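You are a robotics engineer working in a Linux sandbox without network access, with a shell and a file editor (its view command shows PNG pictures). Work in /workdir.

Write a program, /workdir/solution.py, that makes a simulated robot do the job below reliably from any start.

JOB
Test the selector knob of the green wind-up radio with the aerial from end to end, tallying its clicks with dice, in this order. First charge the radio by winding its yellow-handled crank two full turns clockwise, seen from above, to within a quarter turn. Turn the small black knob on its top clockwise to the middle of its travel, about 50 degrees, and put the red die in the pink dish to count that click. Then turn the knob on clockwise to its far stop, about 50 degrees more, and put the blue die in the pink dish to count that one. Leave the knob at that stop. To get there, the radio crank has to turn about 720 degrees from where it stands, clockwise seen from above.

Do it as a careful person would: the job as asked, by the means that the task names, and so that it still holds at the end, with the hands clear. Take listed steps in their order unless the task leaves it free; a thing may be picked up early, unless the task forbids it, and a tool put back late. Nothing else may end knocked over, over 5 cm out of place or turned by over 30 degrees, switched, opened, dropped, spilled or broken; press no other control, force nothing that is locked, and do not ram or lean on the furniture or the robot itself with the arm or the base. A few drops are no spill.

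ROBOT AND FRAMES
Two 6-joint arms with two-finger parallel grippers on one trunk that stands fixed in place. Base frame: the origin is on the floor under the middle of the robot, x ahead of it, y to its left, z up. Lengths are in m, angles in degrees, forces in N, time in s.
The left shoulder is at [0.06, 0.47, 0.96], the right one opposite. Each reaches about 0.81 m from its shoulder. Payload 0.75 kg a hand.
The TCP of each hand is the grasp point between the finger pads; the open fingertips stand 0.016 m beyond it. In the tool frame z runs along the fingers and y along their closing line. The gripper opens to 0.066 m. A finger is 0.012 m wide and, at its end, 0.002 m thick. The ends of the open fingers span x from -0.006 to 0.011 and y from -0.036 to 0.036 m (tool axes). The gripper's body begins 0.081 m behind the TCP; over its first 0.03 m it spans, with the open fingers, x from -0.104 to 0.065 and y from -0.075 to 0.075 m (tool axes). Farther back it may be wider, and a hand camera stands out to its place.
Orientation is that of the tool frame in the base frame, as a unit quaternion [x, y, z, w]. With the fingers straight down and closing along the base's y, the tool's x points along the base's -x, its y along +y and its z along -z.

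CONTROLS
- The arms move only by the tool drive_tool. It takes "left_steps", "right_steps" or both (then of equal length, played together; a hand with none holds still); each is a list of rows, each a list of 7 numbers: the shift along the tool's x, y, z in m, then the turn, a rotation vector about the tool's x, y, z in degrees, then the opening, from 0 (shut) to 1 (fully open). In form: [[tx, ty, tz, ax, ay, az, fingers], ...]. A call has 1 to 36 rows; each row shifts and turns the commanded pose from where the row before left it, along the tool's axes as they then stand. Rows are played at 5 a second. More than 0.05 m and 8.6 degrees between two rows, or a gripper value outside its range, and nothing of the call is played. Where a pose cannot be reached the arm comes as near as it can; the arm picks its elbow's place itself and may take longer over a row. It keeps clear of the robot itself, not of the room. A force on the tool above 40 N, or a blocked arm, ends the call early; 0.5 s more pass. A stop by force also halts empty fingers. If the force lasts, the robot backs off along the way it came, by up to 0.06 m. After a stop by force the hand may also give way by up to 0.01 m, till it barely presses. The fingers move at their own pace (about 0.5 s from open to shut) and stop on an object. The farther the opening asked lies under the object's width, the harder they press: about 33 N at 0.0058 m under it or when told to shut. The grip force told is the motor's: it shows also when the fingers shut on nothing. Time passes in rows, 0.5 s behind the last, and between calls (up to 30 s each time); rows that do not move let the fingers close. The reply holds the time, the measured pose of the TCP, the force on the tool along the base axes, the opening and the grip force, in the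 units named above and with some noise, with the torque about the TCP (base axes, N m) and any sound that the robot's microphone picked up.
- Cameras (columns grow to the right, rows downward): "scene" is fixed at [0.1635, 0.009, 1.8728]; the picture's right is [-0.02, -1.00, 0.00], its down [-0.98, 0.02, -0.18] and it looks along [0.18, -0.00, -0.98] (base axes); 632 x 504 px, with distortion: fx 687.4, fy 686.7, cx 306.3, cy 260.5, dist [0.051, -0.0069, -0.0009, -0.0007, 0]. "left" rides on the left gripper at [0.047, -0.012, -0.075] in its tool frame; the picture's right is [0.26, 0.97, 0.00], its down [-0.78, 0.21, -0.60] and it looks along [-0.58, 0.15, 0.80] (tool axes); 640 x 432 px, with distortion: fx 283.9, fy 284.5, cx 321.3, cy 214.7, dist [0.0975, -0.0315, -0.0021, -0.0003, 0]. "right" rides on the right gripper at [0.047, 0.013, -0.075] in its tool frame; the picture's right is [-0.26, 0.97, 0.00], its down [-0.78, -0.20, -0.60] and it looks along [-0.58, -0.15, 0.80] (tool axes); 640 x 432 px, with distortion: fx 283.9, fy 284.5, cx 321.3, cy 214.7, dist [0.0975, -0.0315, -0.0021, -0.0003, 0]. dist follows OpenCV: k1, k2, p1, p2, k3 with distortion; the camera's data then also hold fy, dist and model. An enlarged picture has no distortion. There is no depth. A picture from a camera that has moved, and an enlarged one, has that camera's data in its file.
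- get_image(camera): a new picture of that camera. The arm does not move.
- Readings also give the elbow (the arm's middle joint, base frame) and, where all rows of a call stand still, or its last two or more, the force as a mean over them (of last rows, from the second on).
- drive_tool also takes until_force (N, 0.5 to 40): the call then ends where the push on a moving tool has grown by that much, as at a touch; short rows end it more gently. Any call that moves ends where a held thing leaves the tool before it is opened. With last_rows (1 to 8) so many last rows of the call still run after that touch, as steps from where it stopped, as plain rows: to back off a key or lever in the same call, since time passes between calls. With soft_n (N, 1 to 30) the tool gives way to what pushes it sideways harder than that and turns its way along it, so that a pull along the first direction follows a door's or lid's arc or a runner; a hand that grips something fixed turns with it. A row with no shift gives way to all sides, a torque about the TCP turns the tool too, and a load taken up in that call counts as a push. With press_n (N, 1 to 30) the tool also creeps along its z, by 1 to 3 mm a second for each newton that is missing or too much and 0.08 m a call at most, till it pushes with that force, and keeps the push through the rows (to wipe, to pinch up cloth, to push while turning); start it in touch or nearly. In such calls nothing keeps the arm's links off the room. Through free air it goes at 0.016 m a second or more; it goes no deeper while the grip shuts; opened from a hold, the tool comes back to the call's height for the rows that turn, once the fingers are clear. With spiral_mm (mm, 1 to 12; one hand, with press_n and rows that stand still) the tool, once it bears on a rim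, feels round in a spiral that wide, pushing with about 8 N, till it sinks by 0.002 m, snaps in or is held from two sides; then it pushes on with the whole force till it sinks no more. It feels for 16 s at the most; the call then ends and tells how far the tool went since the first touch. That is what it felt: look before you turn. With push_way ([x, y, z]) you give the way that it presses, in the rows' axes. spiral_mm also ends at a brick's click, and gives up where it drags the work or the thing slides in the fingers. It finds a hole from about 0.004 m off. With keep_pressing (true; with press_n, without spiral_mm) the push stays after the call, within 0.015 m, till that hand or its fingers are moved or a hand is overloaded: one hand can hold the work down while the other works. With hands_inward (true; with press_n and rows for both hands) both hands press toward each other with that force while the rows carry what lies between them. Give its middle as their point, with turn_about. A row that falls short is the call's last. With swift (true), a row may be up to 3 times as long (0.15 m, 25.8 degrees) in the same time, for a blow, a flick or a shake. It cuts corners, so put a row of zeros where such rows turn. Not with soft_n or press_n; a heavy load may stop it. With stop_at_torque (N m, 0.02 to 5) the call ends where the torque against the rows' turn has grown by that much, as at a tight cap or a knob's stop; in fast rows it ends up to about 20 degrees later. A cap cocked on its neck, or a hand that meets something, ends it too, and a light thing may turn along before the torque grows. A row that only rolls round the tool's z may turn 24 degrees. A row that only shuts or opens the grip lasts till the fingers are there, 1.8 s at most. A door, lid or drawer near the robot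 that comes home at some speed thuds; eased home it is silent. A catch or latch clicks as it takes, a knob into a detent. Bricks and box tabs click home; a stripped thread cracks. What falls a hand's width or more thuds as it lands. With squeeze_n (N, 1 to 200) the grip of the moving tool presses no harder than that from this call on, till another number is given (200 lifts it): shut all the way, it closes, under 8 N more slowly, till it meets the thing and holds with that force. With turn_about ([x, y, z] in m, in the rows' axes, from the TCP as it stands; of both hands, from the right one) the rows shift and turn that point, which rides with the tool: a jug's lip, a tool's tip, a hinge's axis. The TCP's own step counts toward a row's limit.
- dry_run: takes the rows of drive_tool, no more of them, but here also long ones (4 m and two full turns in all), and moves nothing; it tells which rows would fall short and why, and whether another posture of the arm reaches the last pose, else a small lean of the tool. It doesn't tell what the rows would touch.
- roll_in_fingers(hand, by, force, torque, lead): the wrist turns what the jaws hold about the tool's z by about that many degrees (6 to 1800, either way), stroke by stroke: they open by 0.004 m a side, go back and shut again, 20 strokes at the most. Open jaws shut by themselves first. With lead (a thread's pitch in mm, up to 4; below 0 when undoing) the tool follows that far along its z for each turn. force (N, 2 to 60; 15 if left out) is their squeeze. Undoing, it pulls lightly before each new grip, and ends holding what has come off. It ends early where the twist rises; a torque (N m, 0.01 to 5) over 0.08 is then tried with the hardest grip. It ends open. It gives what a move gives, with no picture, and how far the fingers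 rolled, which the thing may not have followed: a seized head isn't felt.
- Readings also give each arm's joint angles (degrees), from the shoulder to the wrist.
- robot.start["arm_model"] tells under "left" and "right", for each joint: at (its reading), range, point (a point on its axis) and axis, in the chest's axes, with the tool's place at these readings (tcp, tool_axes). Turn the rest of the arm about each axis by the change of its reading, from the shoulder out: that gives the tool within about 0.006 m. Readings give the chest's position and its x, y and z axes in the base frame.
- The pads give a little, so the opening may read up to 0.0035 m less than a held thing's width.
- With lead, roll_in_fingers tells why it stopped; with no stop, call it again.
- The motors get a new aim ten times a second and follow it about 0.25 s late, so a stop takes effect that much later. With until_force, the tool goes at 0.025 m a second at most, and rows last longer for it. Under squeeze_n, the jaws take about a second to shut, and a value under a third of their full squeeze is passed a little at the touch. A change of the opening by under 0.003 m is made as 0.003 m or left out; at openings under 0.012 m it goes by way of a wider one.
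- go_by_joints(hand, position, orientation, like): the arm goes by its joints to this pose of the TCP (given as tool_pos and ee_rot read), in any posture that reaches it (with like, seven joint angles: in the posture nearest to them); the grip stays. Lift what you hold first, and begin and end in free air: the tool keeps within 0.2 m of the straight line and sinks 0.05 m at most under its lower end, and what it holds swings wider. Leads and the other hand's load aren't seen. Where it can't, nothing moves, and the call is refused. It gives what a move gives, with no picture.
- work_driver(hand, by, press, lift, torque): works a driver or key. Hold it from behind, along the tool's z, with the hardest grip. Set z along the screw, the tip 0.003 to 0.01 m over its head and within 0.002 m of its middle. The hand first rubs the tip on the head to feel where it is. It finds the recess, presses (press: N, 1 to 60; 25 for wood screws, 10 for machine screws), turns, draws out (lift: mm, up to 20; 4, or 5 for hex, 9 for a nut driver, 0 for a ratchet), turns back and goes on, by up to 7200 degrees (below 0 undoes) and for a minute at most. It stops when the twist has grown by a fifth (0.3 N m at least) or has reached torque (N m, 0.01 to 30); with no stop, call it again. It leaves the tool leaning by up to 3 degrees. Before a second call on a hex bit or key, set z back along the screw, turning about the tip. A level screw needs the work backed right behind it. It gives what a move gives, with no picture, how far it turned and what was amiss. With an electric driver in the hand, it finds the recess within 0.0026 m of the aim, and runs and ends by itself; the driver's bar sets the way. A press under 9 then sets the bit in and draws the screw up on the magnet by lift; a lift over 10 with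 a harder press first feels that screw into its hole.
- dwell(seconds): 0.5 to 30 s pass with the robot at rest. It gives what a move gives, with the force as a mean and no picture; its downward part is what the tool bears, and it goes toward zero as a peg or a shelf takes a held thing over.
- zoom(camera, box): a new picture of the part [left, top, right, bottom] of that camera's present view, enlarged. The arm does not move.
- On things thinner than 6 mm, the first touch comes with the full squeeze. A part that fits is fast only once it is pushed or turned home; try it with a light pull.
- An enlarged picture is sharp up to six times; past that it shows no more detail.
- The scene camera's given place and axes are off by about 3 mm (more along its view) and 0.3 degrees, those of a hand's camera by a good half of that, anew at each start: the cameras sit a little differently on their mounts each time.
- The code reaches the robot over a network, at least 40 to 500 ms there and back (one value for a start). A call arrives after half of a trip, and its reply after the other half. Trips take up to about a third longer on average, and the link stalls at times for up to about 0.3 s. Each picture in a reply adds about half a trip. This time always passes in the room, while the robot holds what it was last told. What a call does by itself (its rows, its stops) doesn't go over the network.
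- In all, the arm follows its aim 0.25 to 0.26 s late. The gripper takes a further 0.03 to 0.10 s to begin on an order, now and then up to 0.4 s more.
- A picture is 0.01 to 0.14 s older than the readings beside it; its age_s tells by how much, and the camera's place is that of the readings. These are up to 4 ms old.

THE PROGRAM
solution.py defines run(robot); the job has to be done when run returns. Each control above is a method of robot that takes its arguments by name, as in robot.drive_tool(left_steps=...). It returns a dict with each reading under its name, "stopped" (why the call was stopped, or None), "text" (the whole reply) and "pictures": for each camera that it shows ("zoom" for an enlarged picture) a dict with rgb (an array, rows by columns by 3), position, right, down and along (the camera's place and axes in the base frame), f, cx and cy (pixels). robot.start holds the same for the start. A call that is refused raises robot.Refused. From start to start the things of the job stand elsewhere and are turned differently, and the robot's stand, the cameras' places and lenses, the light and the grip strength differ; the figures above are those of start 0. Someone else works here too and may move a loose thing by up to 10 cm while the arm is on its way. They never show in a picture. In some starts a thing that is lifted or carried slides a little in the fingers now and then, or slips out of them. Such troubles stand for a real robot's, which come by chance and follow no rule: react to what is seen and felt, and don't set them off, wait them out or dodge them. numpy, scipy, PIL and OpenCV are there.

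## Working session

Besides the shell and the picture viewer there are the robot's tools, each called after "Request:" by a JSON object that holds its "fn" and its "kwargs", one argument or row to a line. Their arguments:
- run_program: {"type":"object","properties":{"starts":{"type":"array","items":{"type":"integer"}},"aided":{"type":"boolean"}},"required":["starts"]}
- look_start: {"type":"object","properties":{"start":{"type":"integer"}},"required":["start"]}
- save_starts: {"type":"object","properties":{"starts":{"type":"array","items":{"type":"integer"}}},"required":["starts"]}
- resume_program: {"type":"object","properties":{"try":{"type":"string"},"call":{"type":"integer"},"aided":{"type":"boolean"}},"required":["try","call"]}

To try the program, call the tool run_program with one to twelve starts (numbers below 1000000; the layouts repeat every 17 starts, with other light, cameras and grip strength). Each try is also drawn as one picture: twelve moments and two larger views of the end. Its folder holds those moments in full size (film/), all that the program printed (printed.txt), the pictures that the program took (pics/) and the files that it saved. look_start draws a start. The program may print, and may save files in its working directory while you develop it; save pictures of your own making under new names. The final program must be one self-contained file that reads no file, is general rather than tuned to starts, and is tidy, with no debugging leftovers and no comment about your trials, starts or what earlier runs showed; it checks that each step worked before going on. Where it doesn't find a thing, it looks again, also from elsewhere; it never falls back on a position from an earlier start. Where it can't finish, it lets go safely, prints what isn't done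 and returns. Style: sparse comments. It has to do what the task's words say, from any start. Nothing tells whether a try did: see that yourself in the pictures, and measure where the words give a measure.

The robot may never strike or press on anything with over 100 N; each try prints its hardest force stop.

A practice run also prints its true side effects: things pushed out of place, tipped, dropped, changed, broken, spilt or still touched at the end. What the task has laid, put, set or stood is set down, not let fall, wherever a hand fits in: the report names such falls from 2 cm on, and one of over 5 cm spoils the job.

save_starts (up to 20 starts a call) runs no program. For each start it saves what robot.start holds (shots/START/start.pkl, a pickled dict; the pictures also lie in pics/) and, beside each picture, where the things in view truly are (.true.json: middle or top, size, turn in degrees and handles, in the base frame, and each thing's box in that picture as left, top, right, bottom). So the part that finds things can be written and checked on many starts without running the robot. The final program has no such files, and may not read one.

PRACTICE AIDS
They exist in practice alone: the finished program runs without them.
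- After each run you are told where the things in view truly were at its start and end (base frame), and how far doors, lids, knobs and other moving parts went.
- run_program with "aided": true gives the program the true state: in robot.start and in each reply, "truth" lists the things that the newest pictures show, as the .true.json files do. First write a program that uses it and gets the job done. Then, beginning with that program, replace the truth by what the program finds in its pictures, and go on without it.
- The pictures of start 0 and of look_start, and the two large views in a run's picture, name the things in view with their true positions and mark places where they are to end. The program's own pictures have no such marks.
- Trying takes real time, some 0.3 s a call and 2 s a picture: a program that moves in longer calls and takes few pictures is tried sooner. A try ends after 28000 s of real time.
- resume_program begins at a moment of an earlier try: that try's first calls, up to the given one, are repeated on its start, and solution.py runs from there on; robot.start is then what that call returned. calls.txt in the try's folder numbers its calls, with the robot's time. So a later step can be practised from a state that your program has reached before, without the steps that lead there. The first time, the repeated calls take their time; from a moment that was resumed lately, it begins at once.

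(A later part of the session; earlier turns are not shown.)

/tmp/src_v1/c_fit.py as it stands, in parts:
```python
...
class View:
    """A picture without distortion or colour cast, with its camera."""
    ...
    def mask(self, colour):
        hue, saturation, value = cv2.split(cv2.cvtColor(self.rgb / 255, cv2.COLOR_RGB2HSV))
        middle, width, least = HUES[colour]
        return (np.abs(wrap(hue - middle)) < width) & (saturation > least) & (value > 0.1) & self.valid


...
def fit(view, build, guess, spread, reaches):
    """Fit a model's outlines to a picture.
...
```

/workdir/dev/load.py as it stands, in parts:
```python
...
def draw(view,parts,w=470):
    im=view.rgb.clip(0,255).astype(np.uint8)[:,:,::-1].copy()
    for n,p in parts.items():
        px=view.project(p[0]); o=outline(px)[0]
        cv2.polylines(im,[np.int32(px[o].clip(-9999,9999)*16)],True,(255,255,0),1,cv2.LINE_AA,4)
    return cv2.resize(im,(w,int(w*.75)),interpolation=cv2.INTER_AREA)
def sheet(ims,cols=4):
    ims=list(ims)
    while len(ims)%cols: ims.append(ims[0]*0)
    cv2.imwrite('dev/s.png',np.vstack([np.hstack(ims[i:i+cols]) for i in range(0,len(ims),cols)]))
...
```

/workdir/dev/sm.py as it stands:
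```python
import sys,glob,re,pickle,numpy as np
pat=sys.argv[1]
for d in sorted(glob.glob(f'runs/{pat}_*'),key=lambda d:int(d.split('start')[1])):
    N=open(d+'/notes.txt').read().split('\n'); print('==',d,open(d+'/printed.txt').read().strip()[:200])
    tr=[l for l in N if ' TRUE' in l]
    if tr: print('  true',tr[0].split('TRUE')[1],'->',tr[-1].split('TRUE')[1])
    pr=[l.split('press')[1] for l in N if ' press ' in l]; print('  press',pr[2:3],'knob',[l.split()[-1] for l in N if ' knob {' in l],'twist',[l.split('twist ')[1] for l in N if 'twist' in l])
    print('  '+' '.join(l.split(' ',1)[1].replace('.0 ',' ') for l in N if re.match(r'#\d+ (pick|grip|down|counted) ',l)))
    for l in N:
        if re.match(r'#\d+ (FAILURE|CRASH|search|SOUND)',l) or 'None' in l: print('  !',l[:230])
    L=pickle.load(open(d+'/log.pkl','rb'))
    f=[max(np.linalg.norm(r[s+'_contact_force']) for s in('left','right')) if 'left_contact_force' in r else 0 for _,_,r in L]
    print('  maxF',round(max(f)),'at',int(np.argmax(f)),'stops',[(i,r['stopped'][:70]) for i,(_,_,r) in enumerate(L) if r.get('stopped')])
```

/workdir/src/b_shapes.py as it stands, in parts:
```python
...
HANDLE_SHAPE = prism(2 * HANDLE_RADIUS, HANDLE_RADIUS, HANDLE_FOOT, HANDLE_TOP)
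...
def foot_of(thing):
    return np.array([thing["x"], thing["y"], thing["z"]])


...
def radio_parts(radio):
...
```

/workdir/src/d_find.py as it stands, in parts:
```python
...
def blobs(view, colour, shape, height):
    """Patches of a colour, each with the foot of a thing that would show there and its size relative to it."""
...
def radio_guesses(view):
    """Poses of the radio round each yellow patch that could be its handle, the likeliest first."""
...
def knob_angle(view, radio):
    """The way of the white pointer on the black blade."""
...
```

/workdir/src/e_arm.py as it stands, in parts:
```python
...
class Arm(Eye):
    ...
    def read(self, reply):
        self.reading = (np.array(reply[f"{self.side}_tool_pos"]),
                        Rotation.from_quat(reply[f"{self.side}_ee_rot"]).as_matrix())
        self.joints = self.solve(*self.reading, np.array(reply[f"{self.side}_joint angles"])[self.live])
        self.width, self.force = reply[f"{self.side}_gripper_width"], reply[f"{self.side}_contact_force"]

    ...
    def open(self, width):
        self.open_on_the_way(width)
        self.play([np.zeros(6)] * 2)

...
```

Request:
{"fn": "run_program", "kwargs": {
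  "starts": [1,2,5,6,8,14],
  "aided": true
}}

```text
start 1: the program ran to its end; ended at 507 s after 268 calls; force stops 0; side effects: none; picture: runs/016_start1/film.png
truly, at the start (base frame, m): radio crank middle [0.5, -0.105, 0.843], turned to 0.0 degrees (shut 0.0, open 360.0); wind-up radio mode dial middle [0.488, 0.002, 0.829], turned to 0.0 degrees (shut 0.0, open 100.0); number die middle [0.274, 0.188, 0.759], turned 80.0 degrees; sweet dish middle [0.543, 0.182, 0.765], turned -2.0 degrees; number die middle [0.381, 0.248, 0.759], turned -178.0 degrees; wind-up radio middle [0.5, -0.05, 0.85], turned -90.0 degrees; badge blank middle [0.485, -0.27, 0.753], turned 22.0 degrees; badge blank middle [0.485, -0.33, 0.753], turned -34.0 degrees; card shuffler run button middle [0.717, -0.07, 0.853], slid to -0.0 (shut 0.0, open 0.003); tag printer print button middle [0.524, 0.302, 0.788], slid to -0.0 (shut 0.0, open 0.003); badge blank middle [0.485, -0.39, 0.753], turned -19.0 degrees; tag printer u button middle [0.552, 0.288, 0.788], slid to -0.0 (shut 0.0, open 0.003); plastic drawer tag middle [0.47, 0.34, 0.753], turned -90.0 degrees; tag printer t button middle [0.552, 0.317, 0.788], slid to -0.0 (shut 0.0, open 0.003); counting coin bank zero button middle [0.645, 0.133, 0.851], slid to -0.0 (shut 0.0, open 0.003); tag printer s button middle [0.552, 0.346, 0.788], slid to -0.0 (shut 0.0, open 0.003)
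truly, at the end (base frame, m): radio crank middle [0.476, -0.105, 0.843], turned to 724.5 degrees (shut 0.0, open 360.0); wind-up radio mode dial middle [0.485, 0.002, 0.829], turned to 100.0 degrees (shut 0.0, open 100.0); number die middle [0.555, 0.18, 0.763], turned 169.0 degrees; sweet dish middle [0.543, 0.182, 0.765], turned -2.0 degrees; number die middle [0.522, 0.183, 0.763], turned 168.0 degrees; block battery middle [0.485, 0.515, 0.758], turned -90.0 degrees
truly, parts that move: radio crank turns from 0 (shut) to 360 (open) degrees: 0 at the start, 0 to 724.5 on the way, 724.5 at the end; wind-up radio mode dial turns from 0 (shut) to 100 (open) degrees: 0 at the start, 0 to 100 on the way, 100 at the end; card shuffler run button slides from 0 (shut) to 3 (open) mm: -0 at the start, -0 to -0 on the way, -0 at the end; tag printer print button slides from 0 (shut) to 3 (open) mm: -0 at the start, -0 to -0 on the way, -0 at the end; tag printer u button slides from 0 (shut) to 3 (open) mm: -0 at the start, -0 to -0 on the way, -0 at the end; tag printer t button slides from 0 (shut) to 3 (open) mm: -0 at the start, -0 to -0 on the way, -0 at the end; counting coin bank zero button slides from 0 (shut) to 3 (open) mm: -0 at the start, -0 to -0 on the way, -0 at the end; tag printer s button slides from 0 (shut) to 3 (open) mm: -0 at the start, -0 to -0 on the way, -0 at the end
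Done.

start 2: the program ran to its end; ended at 419 s after 219 calls; force stops 0; side effects: none; picture: runs/016_start2/film.png
truly, at the start (base frame, m): radio crank middle [0.55, -0.155, 0.843], turned to 0.0 degrees (shut 0.0, open 360.0); wind-up radio mode dial middle [0.538, -0.048, 0.829], turned to 0.0 degrees (shut 0.0, open 100.0); number die middle [0.426, 0.041, 0.759], turned -17.0 degrees; sweet dish middle [0.576, 0.103, 0.765], turned 131.0 degrees; number die middle [0.315, 0.103, 0.759], turned -88.0 degrees; tag printer print button middle [0.574, 0.252, 0.788], slid to -0.0 (shut 0.0, open 0.003); plastic drawer tag middle [0.52, 0.29, 0.753], turned -90.0 degrees; wind-up radio middle [0.55, -0.1, 0.85], turned -90.0 degrees
truly, at the end (base frame, m): radio crank middle [0.55, -0.155, 0.843], turned to 0.0 degrees (shut 0.0, open 360.0); wind-up radio mode dial middle [0.538, -0.048, 0.829], turned to 0.0 degrees (shut 0.0, open 100.0); number die middle [0.426, 0.041, 0.759], turned -17.0 degrees; sweet dish middle [0.576, 0.103, 0.765], turned 131.0 degrees; number die middle [0.315, 0.103, 0.759], turned -88.0 degrees; colored pencil middle [0.615, 0.671, 0.833], turned 0.0 degrees; pencil cup middle [0.615, 0.7, 0.79], turned 0.0 degrees; battery tester test button middle [0.577, 0.56, 0.778], slid to -0.0 (shut 0.0, open 0.003); block battery middle [0.535, 0.465, 0.758], turned -90.0 degrees
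truly, parts that move: radio crank turns from 0 (shut) to 360 (open) degrees: 0 at the start, 0 to 0 on the way, 0 at the end; wind-up radio mode dial turns from 0 (shut) to 100 (open) degrees: 0 at the start, 0 to 0 on the way, 0 at the end; tag printer print button slides from 0 (shut) to 3 (open) mm: -0 at the start, -0 to -0 on the way, -0 at the end; battery tester test button slides from 0 (shut) to 3 (open) mm: -0 at the start, -0 to -0 on the way, -0 at the end; tag printer clear button slides from 0 (shut) to 3 (open) mm: -0 at the start, -0 to -0 on the way, -0 at the end; tag printer m button slides from 0 (shut) to 3 (open) mm: -0 at the start, -0 to -0 on the way, -0 at the end; tag printer u button slides from 0 (shut) to 3 (open) mm: -0 at the start, -0 to -0 on the way, -0 at the end; tag printer t button slides from 0 (shut) to 3 (open) mm: -0 at the start, -0 to -0 on the way, -0 at the end
Stopped, as the radio is not in sight. Not done: wind the crank two turns; turn the knob to the middle; put the red die in the dish; turn the knob to its far stop; put the blue die in the dish; see that the red die is still in the dish; take the hands clear.

start 5: the program ran to its end; ended at 633 s after 325 calls; force stops 0; side effects: none; picture: runs/016_start5/film.png
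truly, at the start (base frame, m): radio crank middle [0.55, -0.155, 0.843], turned to 0.0 degrees (shut 0.0, open 360.0); wind-up radio mode dial middle [0.538, -0.048, 0.829], turned to 0.0 degrees (shut 0.0, open 100.0); number die middle [0.393, 0.134, 0.759], turned -31.0 degrees; sweet dish middle [0.509, 0.064, 0.765], turned 71.0 degrees; number die middle [0.425, -0.06, 0.759], turned -79.0 degrees; wind-up radio middle [0.55, -0.1, 0.85], turned -90.0 degrees; badge blank middle [0.535, -0.32, 0.753], turned 22.0 degrees; badge blank middle [0.535, -0.38, 0.753], turned -34.0 degrees; tag printer print button middle [0.574, 0.252, 0.788], slid to -0.0 (shut 0.0, open 0.003); plastic drawer tag middle [0.52, 0.29, 0.753], turned -90.0 degrees
truly, at the end (base frame, m): radio crank middle [0.538, -0.159, 0.843], turned to 723.6 degrees (shut 0.0, open 360.0); wind-up radio mode dial middle [0.533, -0.052, 0.829], turned to 100.0 degrees (shut 0.0, open 100.0); number die middle [0.532, 0.056, 0.763], turned -22.0 degrees; sweet dish middle [0.509, 0.064, 0.765], turned 71.0 degrees; number die middle [0.51, 0.061, 0.763], turned -22.0 degrees
truly, parts that move: radio crank turns from 0 (shut) to 360 (open) degrees: 0 at the start, 0 to 723.6 on the way, 723.6 at the end; wind-up radio mode dial turns from 0 (shut) to 100 (open) degrees: 0 at the start, 0 to 100 on the way, 100 at the end; tag printer print button slides from 0 (shut) to 3 (open) mm: -0 at the start, -0 to -0 on the way, -0 at the end; tag printer clear button slides from 0 (shut) to 3 (open) mm: -0 at the start, -0 to -0 on the way, -0 at the end; tag printer m button slides from 0 (shut) to 3 (open) mm: -0 at the start, -0 to -0 on the way, -0 at the end; tag printer b button slides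 from 0 (shut) to 3 (open) mm: -0 at the start, -0 to -0 on the way, -0 at the end; badge press lever turns from 0 (shut) to 60 (open) degrees: -0 at the start, -0 to -0 on the way, -0 at the end; counting coin bank zero button slides from 0 (shut) to 3 (open) mm: -0 at the start, -0 to -0 on the way, -0 at the end
Done.

start 6: the program ran to its end; ended at 464 s after 224 calls; force stops 0; side effects: none; picture: runs/016_start6/film.png
truly, at the start (base frame, m): radio crank middle [0.55, -0.155, 0.843], turned to 0.0 degrees (shut 0.0, open 360.0); wind-up radio mode dial middle [0.538, -0.048, 0.829], turned to 0.0 degrees (shut 0.0, open 100.0); number die middle [0.418, 0.292, 0.759], turned 89.0 degrees; sweet dish middle [0.579, 0.1, 0.765], turned -156.0 degrees; number die middle [0.341, 0.155, 0.759], turned 93.0 degrees; tag printer print button middle [0.574, 0.252, 0.788], slid to -0.0 (shut 0.0, open 0.003); plastic drawer tag middle [0.52, 0.29, 0.753], turned -90.0 degrees; tag printer u button middle [0.602, 0.238, 0.788], slid to -0.0 (shut 0.0, open 0.003); tag printer t button middle [0.602, 0.267, 0.788], slid to -0.0 (shut 0.0, open 0.003); tag printer s button middle [0.602, 0.296, 0.788], slid to -0.0 (shut 0.0, open 0.003); tag printer k button middle [0.628, 0.238, 0.788], slid to -0.0 (shut 0.0, open 0.003); tag printer g button middle [0.628, 0.267, 0.788], slid to -0.0 (shut 0.0, open 0.003); plastic drawer tag middle [0.52, 0.37, 0.753], turned -90.0 degrees; tag printer r button middle [0.602, 0.325, 0.788], slid to -0.0 (shut 0.0, open 0.003); tag printer clear button middle [0.574, 0.368, 0.788], slid to -0.0 (shut 0.0, open 0.003); counting coin bank zero button middle [0.695, 0.083, 0.851], slid to -0.0 (shut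 0.0, open 0.003)
truly, at the end (base frame, m): radio crank middle [0.542, -0.16, 0.843], turned to 725.3 degrees (shut 0.0, open 360.0); wind-up radio mode dial middle [0.535, -0.053, 0.829], turned to 100.0 degrees (shut 0.0, open 100.0); number die middle [0.586, 0.084, 0.763], turned 34.0 degrees; sweet dish middle [0.579, 0.1, 0.765], turned -156.0 degrees; number die middle [0.55, 0.113, 0.763], turned 105.0 degrees
truly, parts that move: radio crank turns from 0 (shut) to 360 (open) degrees: 0 at the start, 0 to 725.3 on the way, 725.3 at the end; wind-up radio mode dial turns from 0 (shut) to 100 (open) degrees: 0 at the start, 0 to 100 on the way, 100 at the end; tag printer print button slides from 0 (shut) to 3 (open) mm: -0 at the start, -0 to -0 on the way, -0 at the end; tag printer u button slides from 0 (shut) to 3 (open) mm: -0 at the start, -0 to -0 on the way, -0 at the end; tag printer t button slides from 0 (shut) to 3 (open) mm: -0 at the start, -0 to -0 on the way, -0 at the end; tag printer s button slides from 0 (shut) to 3 (open) mm: -0 at the start, -0 to -0 on the way, -0 at the end; tag printer k button slides from 0 (shut) to 3 (open) mm: -0 at the start, -0 to -0 on the way, -0 at the end; tag printer g button slides from 0 (shut) to 3 (open) mm: -0 at the start, -0 to -0 on the way, -0 at the end
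Done.

start 8: the program ran to its end; ended at 396 s after 225 calls; force stops 0; side effects: none; picture: runs/016_start8/film.png
truly, at the start (base frame, m): radio crank middle [0.5, -0.155, 0.843], turned to 0.0 degrees (shut 0.0, open 360.0); wind-up radio mode dial middle [0.488, -0.048, 0.829], turned to 0.0 degrees (shut 0.0, open 100.0); number die middle [0.433, 0.117, 0.759], turned 94.0 degrees; sweet dish middle [0.536, 0.113, 0.765], turned -19.0 degrees; number die middle [0.434, 0.08, 0.759], turned 86.0 degrees; tag printer print button middle [0.524, 0.252, 0.788], slid to -0.0 (shut 0.0, open 0.003); plastic drawer tag middle [0.47, 0.29, 0.753], turned -90.0 degrees; tag printer u button middle [0.552, 0.238, 0.788], slid to -0.0 (shut 0.0, open 0.003); wind-up radio middle [0.5, -0.1, 0.85], turned -90.0 degrees; tag printer t button middle [0.552, 0.267, 0.788], slid to -0.0 (shut 0.0, open 0.003); counting coin bank zero button middle [0.645, 0.083, 0.851], slid to -0.0 (shut 0.0, open 0.003); tag printer k button middle [0.578, 0.238, 0.788], slid to -0.0 (shut 0.0, open 0.003); tag printer s button middle [0.552, 0.296, 0.788], slid to -0.0 (shut 0.0, open 0.003); tag printer g button middle [0.578, 0.267, 0.788], slid to -0.0 (shut 0.0, open 0.003)
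truly, at the end (base frame, m): radio crank middle [0.502, -0.156, 0.843], turned to 705.7 degrees (shut 0.0, open 360.0); wind-up radio mode dial middle [0.487, -0.05, 0.829], turned to 100.0 degrees (shut 0.0, open 100.0); number die middle [0.55, 0.106, 0.763], turned 165.0 degrees; sweet dish middle [0.536, 0.113, 0.765], turned -19.0 degrees; number die middle [0.515, 0.119, 0.763], turned 74.0 degrees; badge blank middle [0.485, -0.44, 0.753], turned -19.0 degrees
truly, parts that move: radio crank turns from 0 (shut) to 360 (open) degrees: 0 at the start, -1.3 to 705.7 on the way, 705.7 at the end; wind-up radio mode dial turns from 0 (shut) to 100 (open) degrees: 0 at the start, 0 to 100 on the way, 100 at the end; tag printer print button slides from 0 (shut) to 3 (open) mm: -0 at the start, -0 to -0 on the way, -0 at the end; tag printer u button slides from 0 (shut) to 3 (open) mm: -0 at the start, -0 to -0 on the way, -0 at the end; tag printer t button slides from 0 (shut) to 3 (open) mm: -0 at the start, -0 to -0 on the way, -0 at the end; counting coin bank zero button slides from 0 (shut) to 3 (open) mm: -0 at the start, -0 to -0 on the way, -0 at the end; tag printer k button slides from 0 (shut) to 3 (open) mm: -0 at the start, -0 to -0 on the way, -0 at the end; tag printer s button slides from 0 (shut) to 3 (open) mm: -0 at the start, -0 to -0 on the way, -0 at the end
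Done.

start 14: the program ran to its end; ended at 490 s after 273 calls; force stops 0; side effects: none; picture: runs/016_start14/film.png
truly, at the start (base frame, m): radio crank middle [0.5, -0.205, 0.843], turned to 0.0 degrees (shut 0.0, open 360.0); wind-up radio mode dial middle [0.488, -0.098, 0.829], turned to 0.0 degrees (shut 0.0, open 100.0); number die middle [0.434, 0.171, 0.759], turned -119.0 degrees; sweet dish middle [0.524, 0.049, 0.765], turned 146.0 degrees; number die middle [0.414, 0.11, 0.759], turned 37.0 degrees; wind-up radio middle [0.5, -0.15, 0.85], turned -90.0 degrees; tag printer print button middle [0.524, 0.202, 0.788], slid to -0.0 (shut 0.0, open 0.003); plastic drawer tag middle [0.47, 0.24, 0.753], turned -90.0 degrees; tag printer u button middle [0.552, 0.188, 0.788], slid to -0.0 (shut 0.0, open 0.003); tag printer t button middle [0.552, 0.217, 0.788], slid to -0.0 (shut 0.0, open 0.003); badge blank middle [0.485, -0.37, 0.753], turned 22.0 degrees; tag printer s button middle [0.552, 0.246, 0.788], slid to -0.0 (shut 0.0, open 0.003); tag printer k button middle [0.578, 0.188, 0.788], slid to -0.0 (shut 0.0, open 0.003); tag printer g button middle [0.578, 0.217, 0.788], slid to -0.0 (shut 0.0, open 0.003); tag printer r button middle [0.552, 0.275, 0.788], slid to -0.0 (shut 0.0, open 0.003); counting coin bank zero button middle [0.645, 0.033, 0.851], slid to -0.0 (shut 0.0, open 0.003)
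truly, at the end (base frame, m): radio crank middle [0.483, -0.207, 0.843], turned to 723.9 degrees (shut 0.0, open 360.0); wind-up radio mode dial middle [0.49, -0.1, 0.829], turned to 100.0 degrees (shut 0.0, open 100.0); number die middle [0.525, 0.05, 0.763], turned -132.0 degrees; sweet dish middle [0.524, 0.049, 0.765], turned 146.0 degrees; number die middle [0.499, 0.045, 0.763], turned 48.0 degrees; badge blank middle [0.485, -0.49, 0.753], turned -19.0 degrees; badge blank middle [0.485, -0.43, 0.753], turned -34.0 degrees
truly, parts that move: radio crank turns from 0 (shut) to 360 (open) degrees: 0 at the start, -0.3 to 723.9 on the way, 723.9 at the end; wind-up radio mode dial turns from 0 (shut) to 100 (open) degrees: 0 at the start, 0 to 100 on the way, 100 at the end; tag printer print button slides from 0 (shut) to 3 (open) mm: -0 at the start, -0 to -0 on the way, -0 at the end; tag printer u button slides from 0 (shut) to 3 (open) mm: -0 at the start, -0 to -0 on the way, -0 at the end; tag printer t button slides from 0 (shut) to 3 (open) mm: -0 at the start, -0 to -0 on the way, -0 at the end; tag printer s button slides from 0 (shut) to 3 (open) mm: -0 at the start, -0 to -0 on the way, -0 at the end; tag printer k button slides from 0 (shut) to 3 (open) mm: -0 at the start, -0 to -0 on the way, -0 at the end; tag printer g button slides from 0 (shut) to 3 (open) mm: -0 at the start, -0 to -0 on the way, -0 at the end
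Done.
```

```bash
cd /workdir; python3 dev/sm.py 016
```

```text
== runs/016_start1 Done.
  true  [500.0 -80.0 -0.0 0.0 0.0] ->  [482.0 -81.0 -9.7 724.5 100.0]
  press [' [0.8 0.0 -0.1] [7.7 -2.9 21.7]'] knob ['53.4', '-1.7', '-2.2', '-50.9'] twist ['right 0 34 4 9.5', 'left 0 34 0 9.0']
  pick left -99.9 16 0.04 grip [0.1 -1.1 -0.6] 17.0 down [-0.1 -0.7 -0.6] 17.0 counted {re:[27.5 -3.4 4.0]} pick left 3.3 0 0.04 grip [0.3 -0.3 -0.9] 17.0 down [-1 0.6 -1.2] 17.0 counted {re:[13.9 -1 4.0] bl:[-19.1 1.3 4.0]}
  ! #10 survey {ra:None di:(542 189 750 y87.8) re:(274 195 750 y-9.5) bl:(380 255 750 y2.4)}
  ! #17 search radio (513 -49 746 y-1.2 c-94.1 k33.1)
  ! #25 FAILURE the left hand does not get to its place
  ! #36 survey {ra:None di:(542 189 750 y87.8) re:(274 195 750 y-9.5) bl:(380 255 750 y92.3)}
  ! #42 search radio None
  ! #47 search radio (508 -57 759 y1.3 c-90.2 k48.2)
  ! #190 survey {ra:None di:(542 189 750 y-2.2) re:(273 195 750 y80.1) bl:(380 255 750 y3.3)}
  maxF 29 at 143 stops []
== runs/016_start2 Stopped, as the radio is not in sight. Not done: wind the crank two turns; turn the knob to the middle; put the red die in the dish; turn the knob to its far stop; put the blue die in the dish; see th
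  true  [550.0 -130.0 -0.0 0.0 0.0] ->  [550.0 -130.0 -0.0 0.0 0.0]
  press [] knob [] twist []
  
  ! #9 survey {ra:None di:(564 86 748 y41.7) re:(420 25 750 y-16.5) bl:(307 86 750 y2.6)}
  ! #15 search radio None
  ! #20 search radio None
  ! #24 search radio None
  ! #28 search radio None
  ! #33 search radio None
  ! #38 search radio None
  ! #44 search radio None
  ! #45 FAILURE the radio is not in sight
  ! #52 survey {ra:None di:(564 86 748 y41.7) re:(420 25 750 y-16.5) bl:(307 86 750 y2.6)}
  ! #58 search radio None
  ! #63 search radio None
  ! #67 search radio None
  ! #71 search radio None
  ! #76 search radio None
  ! #81 search radio None
  ! #87 search radio None
  ! #88 FAILURE the radio is not in sight
  ! #95 survey {ra:None di:(563 86 748 y41.7) re:(420 25 750 y-16.5) bl:(307 85 750 y2.6)}
  ! #101 search radio None
  ! #106 search radio None
  ! #110 search radio None
  ! #114 search radio None
  ! #119 search radio None
  ! #124 search radio None
  ! #130 search radio None
  ! #131 FAILURE the radio is not in sight
  ! #138 survey {ra:None di:None re:(420 25 750 y73.1) bl:(307 85 750 y2.3)}
  ! #144 search radio None
  ! #149 search radio None
  ! #153 search radio None
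  ! #157 search radio None
  ! #162 search radio None
  ! #167 search radio None
  ! #173 search radio None
  ! #174 FAILURE the radio is not in sight
  ! #181 survey {ra:None di:(561 85 747 y41.9) re:(420 25 750 y73.0) bl:(307 86 750 y2.6)}
  ! #187 search radio None
  ! #192 search radio None
  ! #196 search radio None
  ! #200 search radio None
  ! #205 search radio None
  ! #210 search radio None
  ! #216 search radio None
  ! #217 FAILURE the radio is not in sight
  maxF 19 at 21 stops []
== runs/016_start5 Done.
  true  [550.0 -130.0 -0.0 0.0 0.0] ->  [541.0 -135.0 -2.8 723.6 100.0]
  press [' [-2.1 -1.6 -0.1] [4.5 -5.4 23.4]'] knob ['51.6', '53.1', '-2.3', '-2.0', '-48.7'] twist ['right 0 34 0 9.0', 'right 1 26 -4 22.6']
  pick left -30.7 24 0.04 grip [-1.9 0.7 -1.4] 17.1 down [1 0.1 0.7] 17.1 counted {re:[26.8 -9.5 4.0]} pick left -79 24 0.04 grip [0.1 0.6 -0.2] 17.1 down [-0.4 -0.8 0.8] 17.1 counted {re:[33.1 -11.4 4.0] bl:[10.2 -5.7 4.0]}
  ! #52 FAILURE there is no clear way to the crank
  ! #207 FAILURE the fingers did not close on the knob
  maxF 35 at 144 stops []
== runs/016_start6 Done.
  true  [550.0 -130.0 -0.0 0.0 0.0] ->  [545.0 -135.0 -1.4 725.3 100.0]
  press [' [-1.5 -1.5 -0.3] [3.4 -2.5 23.7]'] knob ['53.1', '-1.8', '5.2', '-48.7'] twist ['right 0 34 0 8.8', 'right 1 26 -4 23.2']
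  pick left -1.6 24 0.04 grip [2.8 0.3 0.0] 17.2 down [0.9 -0.3 -1.0] 17.2 counted {re:[12 -21.8 4.0]} pick left -87.3 16 0.04 grip [-1.8 -1.8 -0.8] 17.2 down [-0.8 0.9 -3.8] 17.2 counted {re:[11.2 -22 4.0] bl:[-24.8 7.4 4.0]}
  maxF 30 at 169 stops []
== runs/016_start8 Done.
  true  [500.0 -130.0 -0.0 0.0 0.0] ->  [497.0 -132.0 -1.4 705.7 100.0]
  press [' [-0.0 2.0 -0.8] [8.5 -8.3 19.3]'] knob ['52.1', '-1.5', '-1.2', '-48.8'] twist ['right 0 26 0 8.8', 'right 1 26 -4 22.6']
  pick left -85.1 24 0.04 grip [1.7 -2.5 1.2] 17.2 down [-0.1 -0.5 -0.3] 17.2 counted {re:[13.5 -8.4 4.0]} pick left -3.7 8 0.04 grip [2.5 -0.8 -0.1] 17.2 down [-0 -0 -1.7] 17.2 counted {re:[13.5 -8.9 4.0] bl:[-19.5 4.6 4.0]}
  maxF 26 at 216 stops []
== runs/016_start14 Done.
  true  [500.0 -180.0 -0.0 0.0 0.0] ->  [489.0 -183.0 -9.0 723.9 100.0]
  press [' [-2.3 1.4 -1.0] [7.9 -8.2 21.5]'] knob ['52.5', '-0.36', '-0.07', '0.38', '-48.8'] twist ['right 0 26 0 9.2', 'right 1 26 0 22.1', 'right 1 26 0 21.8']
  pick left -30 24 0.04 grip [1.9 0.6 1.8] 17.2 down [-1 -0.1 2.3] 17.2 counted {re:[2.9 1.1 4.0]} pick left -53 16 0.04 grip [-2.3 2.1 -2.9] 17.2 down [-0.7 2.7 -3.4] 17.2 counted {re:[5.5 0.3 4.0] bl:[-19.4 -6.5 4.0]}
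  maxF 26 at 127 stops []
```

```bash
cd /workdir && cat > dev/rv.py <<'E'
exec(open('dev/load.py').read())
ims=[]
for run,ns in (('016_start2',None),('016_start1',None)):
    L=pickle.load(open(f'runs/{run}/log.pkl','rb'))
    idx=[i for i,l in enumerate(L) if l[0]=='get_image'][:4]
    for n in (idx[0],idx[2],idx[3]):
        cam=L[n][1]['camera']; whole=View(L[n][2]['pictures'][cam])
        G=radio_guesses(whole); print(run,n,cam,whole.gains,[(foot_of(g),g['yaw'],g['crank']) for g in G],[(f,round(s,2)) for f,s in blobs(whole,'yellow',HANDLE_SHAPE,.1) if .25<s<2])
        im=whole.rgb.clip(0,255).astype(np.uint8)[:,:,::-1].copy()
        ims.append(cv2.resize(im,(470,352)))
        if L[n+1][0]=='zoom' and G:
            view=View(L[n+1][2]['pictures']['zoom'],whole.gains); spread=dict(x=0.01, y=0.01, z=.002 if cam=='scene' else .006, yaw=5, crank=8)
            radio, support = fit(view, radio_parts, G[0], spread, (0.012, 0.008, 0.005, 0.003)); print('   ',radio,support)
            radio["knob"] = knob_angle(view, radio)
            radio, support = fit(view, radio_parts, radio, dict(spread, knob=8), (0.002, 0.0015)); print('   ',support)
            ims.append(draw(view,radio_parts(radio)))
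        else: ims.append(cv2.resize((np.dstack([whole.mask('yellow')*0,whole.mask('green'),whole.mask('yellow')])*255).astype(np.uint8),(470,352)))
sheet(ims,4)
E
python3 dev/rv.py | sed 's/np.float64//g' | cut -c1-420
```

```text
016_start2 5 scene [0.9918 1.     0.9851] [] [(array([0.671 , 0.3154, 0.75  ]), 0.98), (array([ 0.5461, -0.1844,  0.75  ]), 0.7)]
016_start2 13 left [0.9803 1.     1.008 ] [(array([ 0.7198, -0.0948,  0.75  ]), 6, 120), (array([ 0.5013, -0.0658,  0.75  ]), -12, -60)] [(array([ 0.7044, -0.0979,  0.75  ]), 0.48), (array([ 0.5069, -0.1302,  0.75  ]), 0.69), (array([0.5373, 0.2587, 0.75  ]), 0.77), (array([0.5551, 0.3257, 0.75  ]), 0.34), (array([0.5321, 0.2817, 0.75  ]), 0.38), (array([0.5344, 0.304 , 0.75  ]), 0.4), (array([0.5064, 0.2498, 0.75  ]
    {'x': (0.7156095317472316), 'y': (-0.09564819177473256), 'z': (0.7603817207990495), 'yaw': (2.1688686851297914), 'crank': (105.05011744761453), 'knob': 50.0} {'body': (0.12371134020618557), 'handle': (0.35), 'disc': (0.38461538461538464), 'blade': (0.35), 'pointer': (0.0)}
    {'body': (0.125), 'handle': (0.3), 'disc': (0.391304347826087), 'blade': (0.10526315789473684), 'pointer': (0.07142857142857142)}
016_start2 18 left [0.9853 1.     1.0039] [(array([ 0.4835, -0.0593,  0.75  ]), -12, -60), (array([ 0.674 , -0.0857,  0.75  ]), -48, 75)] [(array([ 0.6854, -0.0918,  0.75  ]), 0.4), (array([ 0.4896, -0.124 ,  0.75  ]), 0.77)]
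    {'x': (0.49175864662297547), 'y': (-0.07527272657017087), 'z': (0.751075524075262), 'yaw': (-11.923309973953934), 'crank': (-60.0), 'knob': 50.0} {'body': (0.26666666666666666), 'handle': (0.0), 'disc': (0.14285714285714285), 'blade': (0.35), 'pointer': (0.9285714285714286)}
    {'body': (0.16666666666666666), 'handle': (0.0), 'disc': (0.2857142857142857), 'blade': (0.5), 'pointer': (0.9285714285714286)}
016_start1 6 scene [0.9928 1.     1.0456] [(array([ 0.5284, -0.0742,  0.75  ]), -90, 0)] [(array([ 0.4982, -0.1093,  0.75  ]), 0.74), (array([0.5786, 0.2711, 0.75  ]), 0.81), (array([0.5784, 0.298 , 0.75  ]), 0.82), (array([0.579 , 0.3254, 0.75  ]), 0.8), (array([0.5788, 0.3524, 0.75  ]), 0.75), (array([0.5551, 0.2714, 0.75  ]), 0.81), (array([0.5784, 0.3795, 0.75  ]), 0.73), (array([0.5546, 0.2979, 0.75  ]), 0.83), 
    {'x': (0.5300147436479777), 'y': (-0.07311308851722807), 'z': (0.7497925520354637), 'yaw': (-89.93396588983447), 'crank': (-0.4482191305614809), 'knob': 50.0} {'body': (0.5666666666666667), 'handle': (0.85), 'disc': (0.0), 'blade': (0.0), 'pointer': (0.0)}
    {'body': (0.5333333333333333), 'handle': (0.775), 'disc': (0.0), 'blade': (0.0), 'pointer': (0.0)}
016_start1 15 left [0.9845 1.     1.0352] [(array([ 0.7605, -0.0894,  0.75  ]), -42, 135), (array([ 0.5043, -0.0424,  0.75  ]), 0, -90)] [(array([ 0.7407, -0.0782,  0.75  ]), 0.76), (array([ 0.5053, -0.109 ,  0.75  ]), 0.84), (array([0.5285, 0.2811, 0.75  ]), 0.4), (array([0.5292, 0.3046, 0.75  ]), 0.41), (array([0.53  , 0.3288, 0.75  ]), 0.41), (array([0.5073, 0.281 , 0.75  ]), 0.44), (array([0.5078, 0.3045, 0.75  ]
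    {'x': (0.7748883602766865), 'y': (-0.09120371454272759), 'z': (0.7561797884204486), 'yaw': (-46.76671217187288), 'crank': (145.7423358371152), 'knob': 50.0} {'body': (0.05319148936170213), 'handle': (0.25), 'disc': (0.0), 'blade': (0.047619047619047616), 'pointer': (0.2857142857142857)}
    {'body': (0.052083333333333336), 'handle': (0.2), 'disc': (0.0), 'blade': (0.0), 'pointer': (0.07142857142857142)}
016_start1 21 left [0.997  1.     0.9693] [(array([ 0.4959, -0.0493,  0.75  ]), 0, -90), (array([ 0.7123, -0.1337,  0.75  ]), -150, -180)] [(array([ 0.7301, -0.0916,  0.75  ]), 0.42), (array([ 0.4968, -0.1159,  0.75  ]), 0.89)]
```

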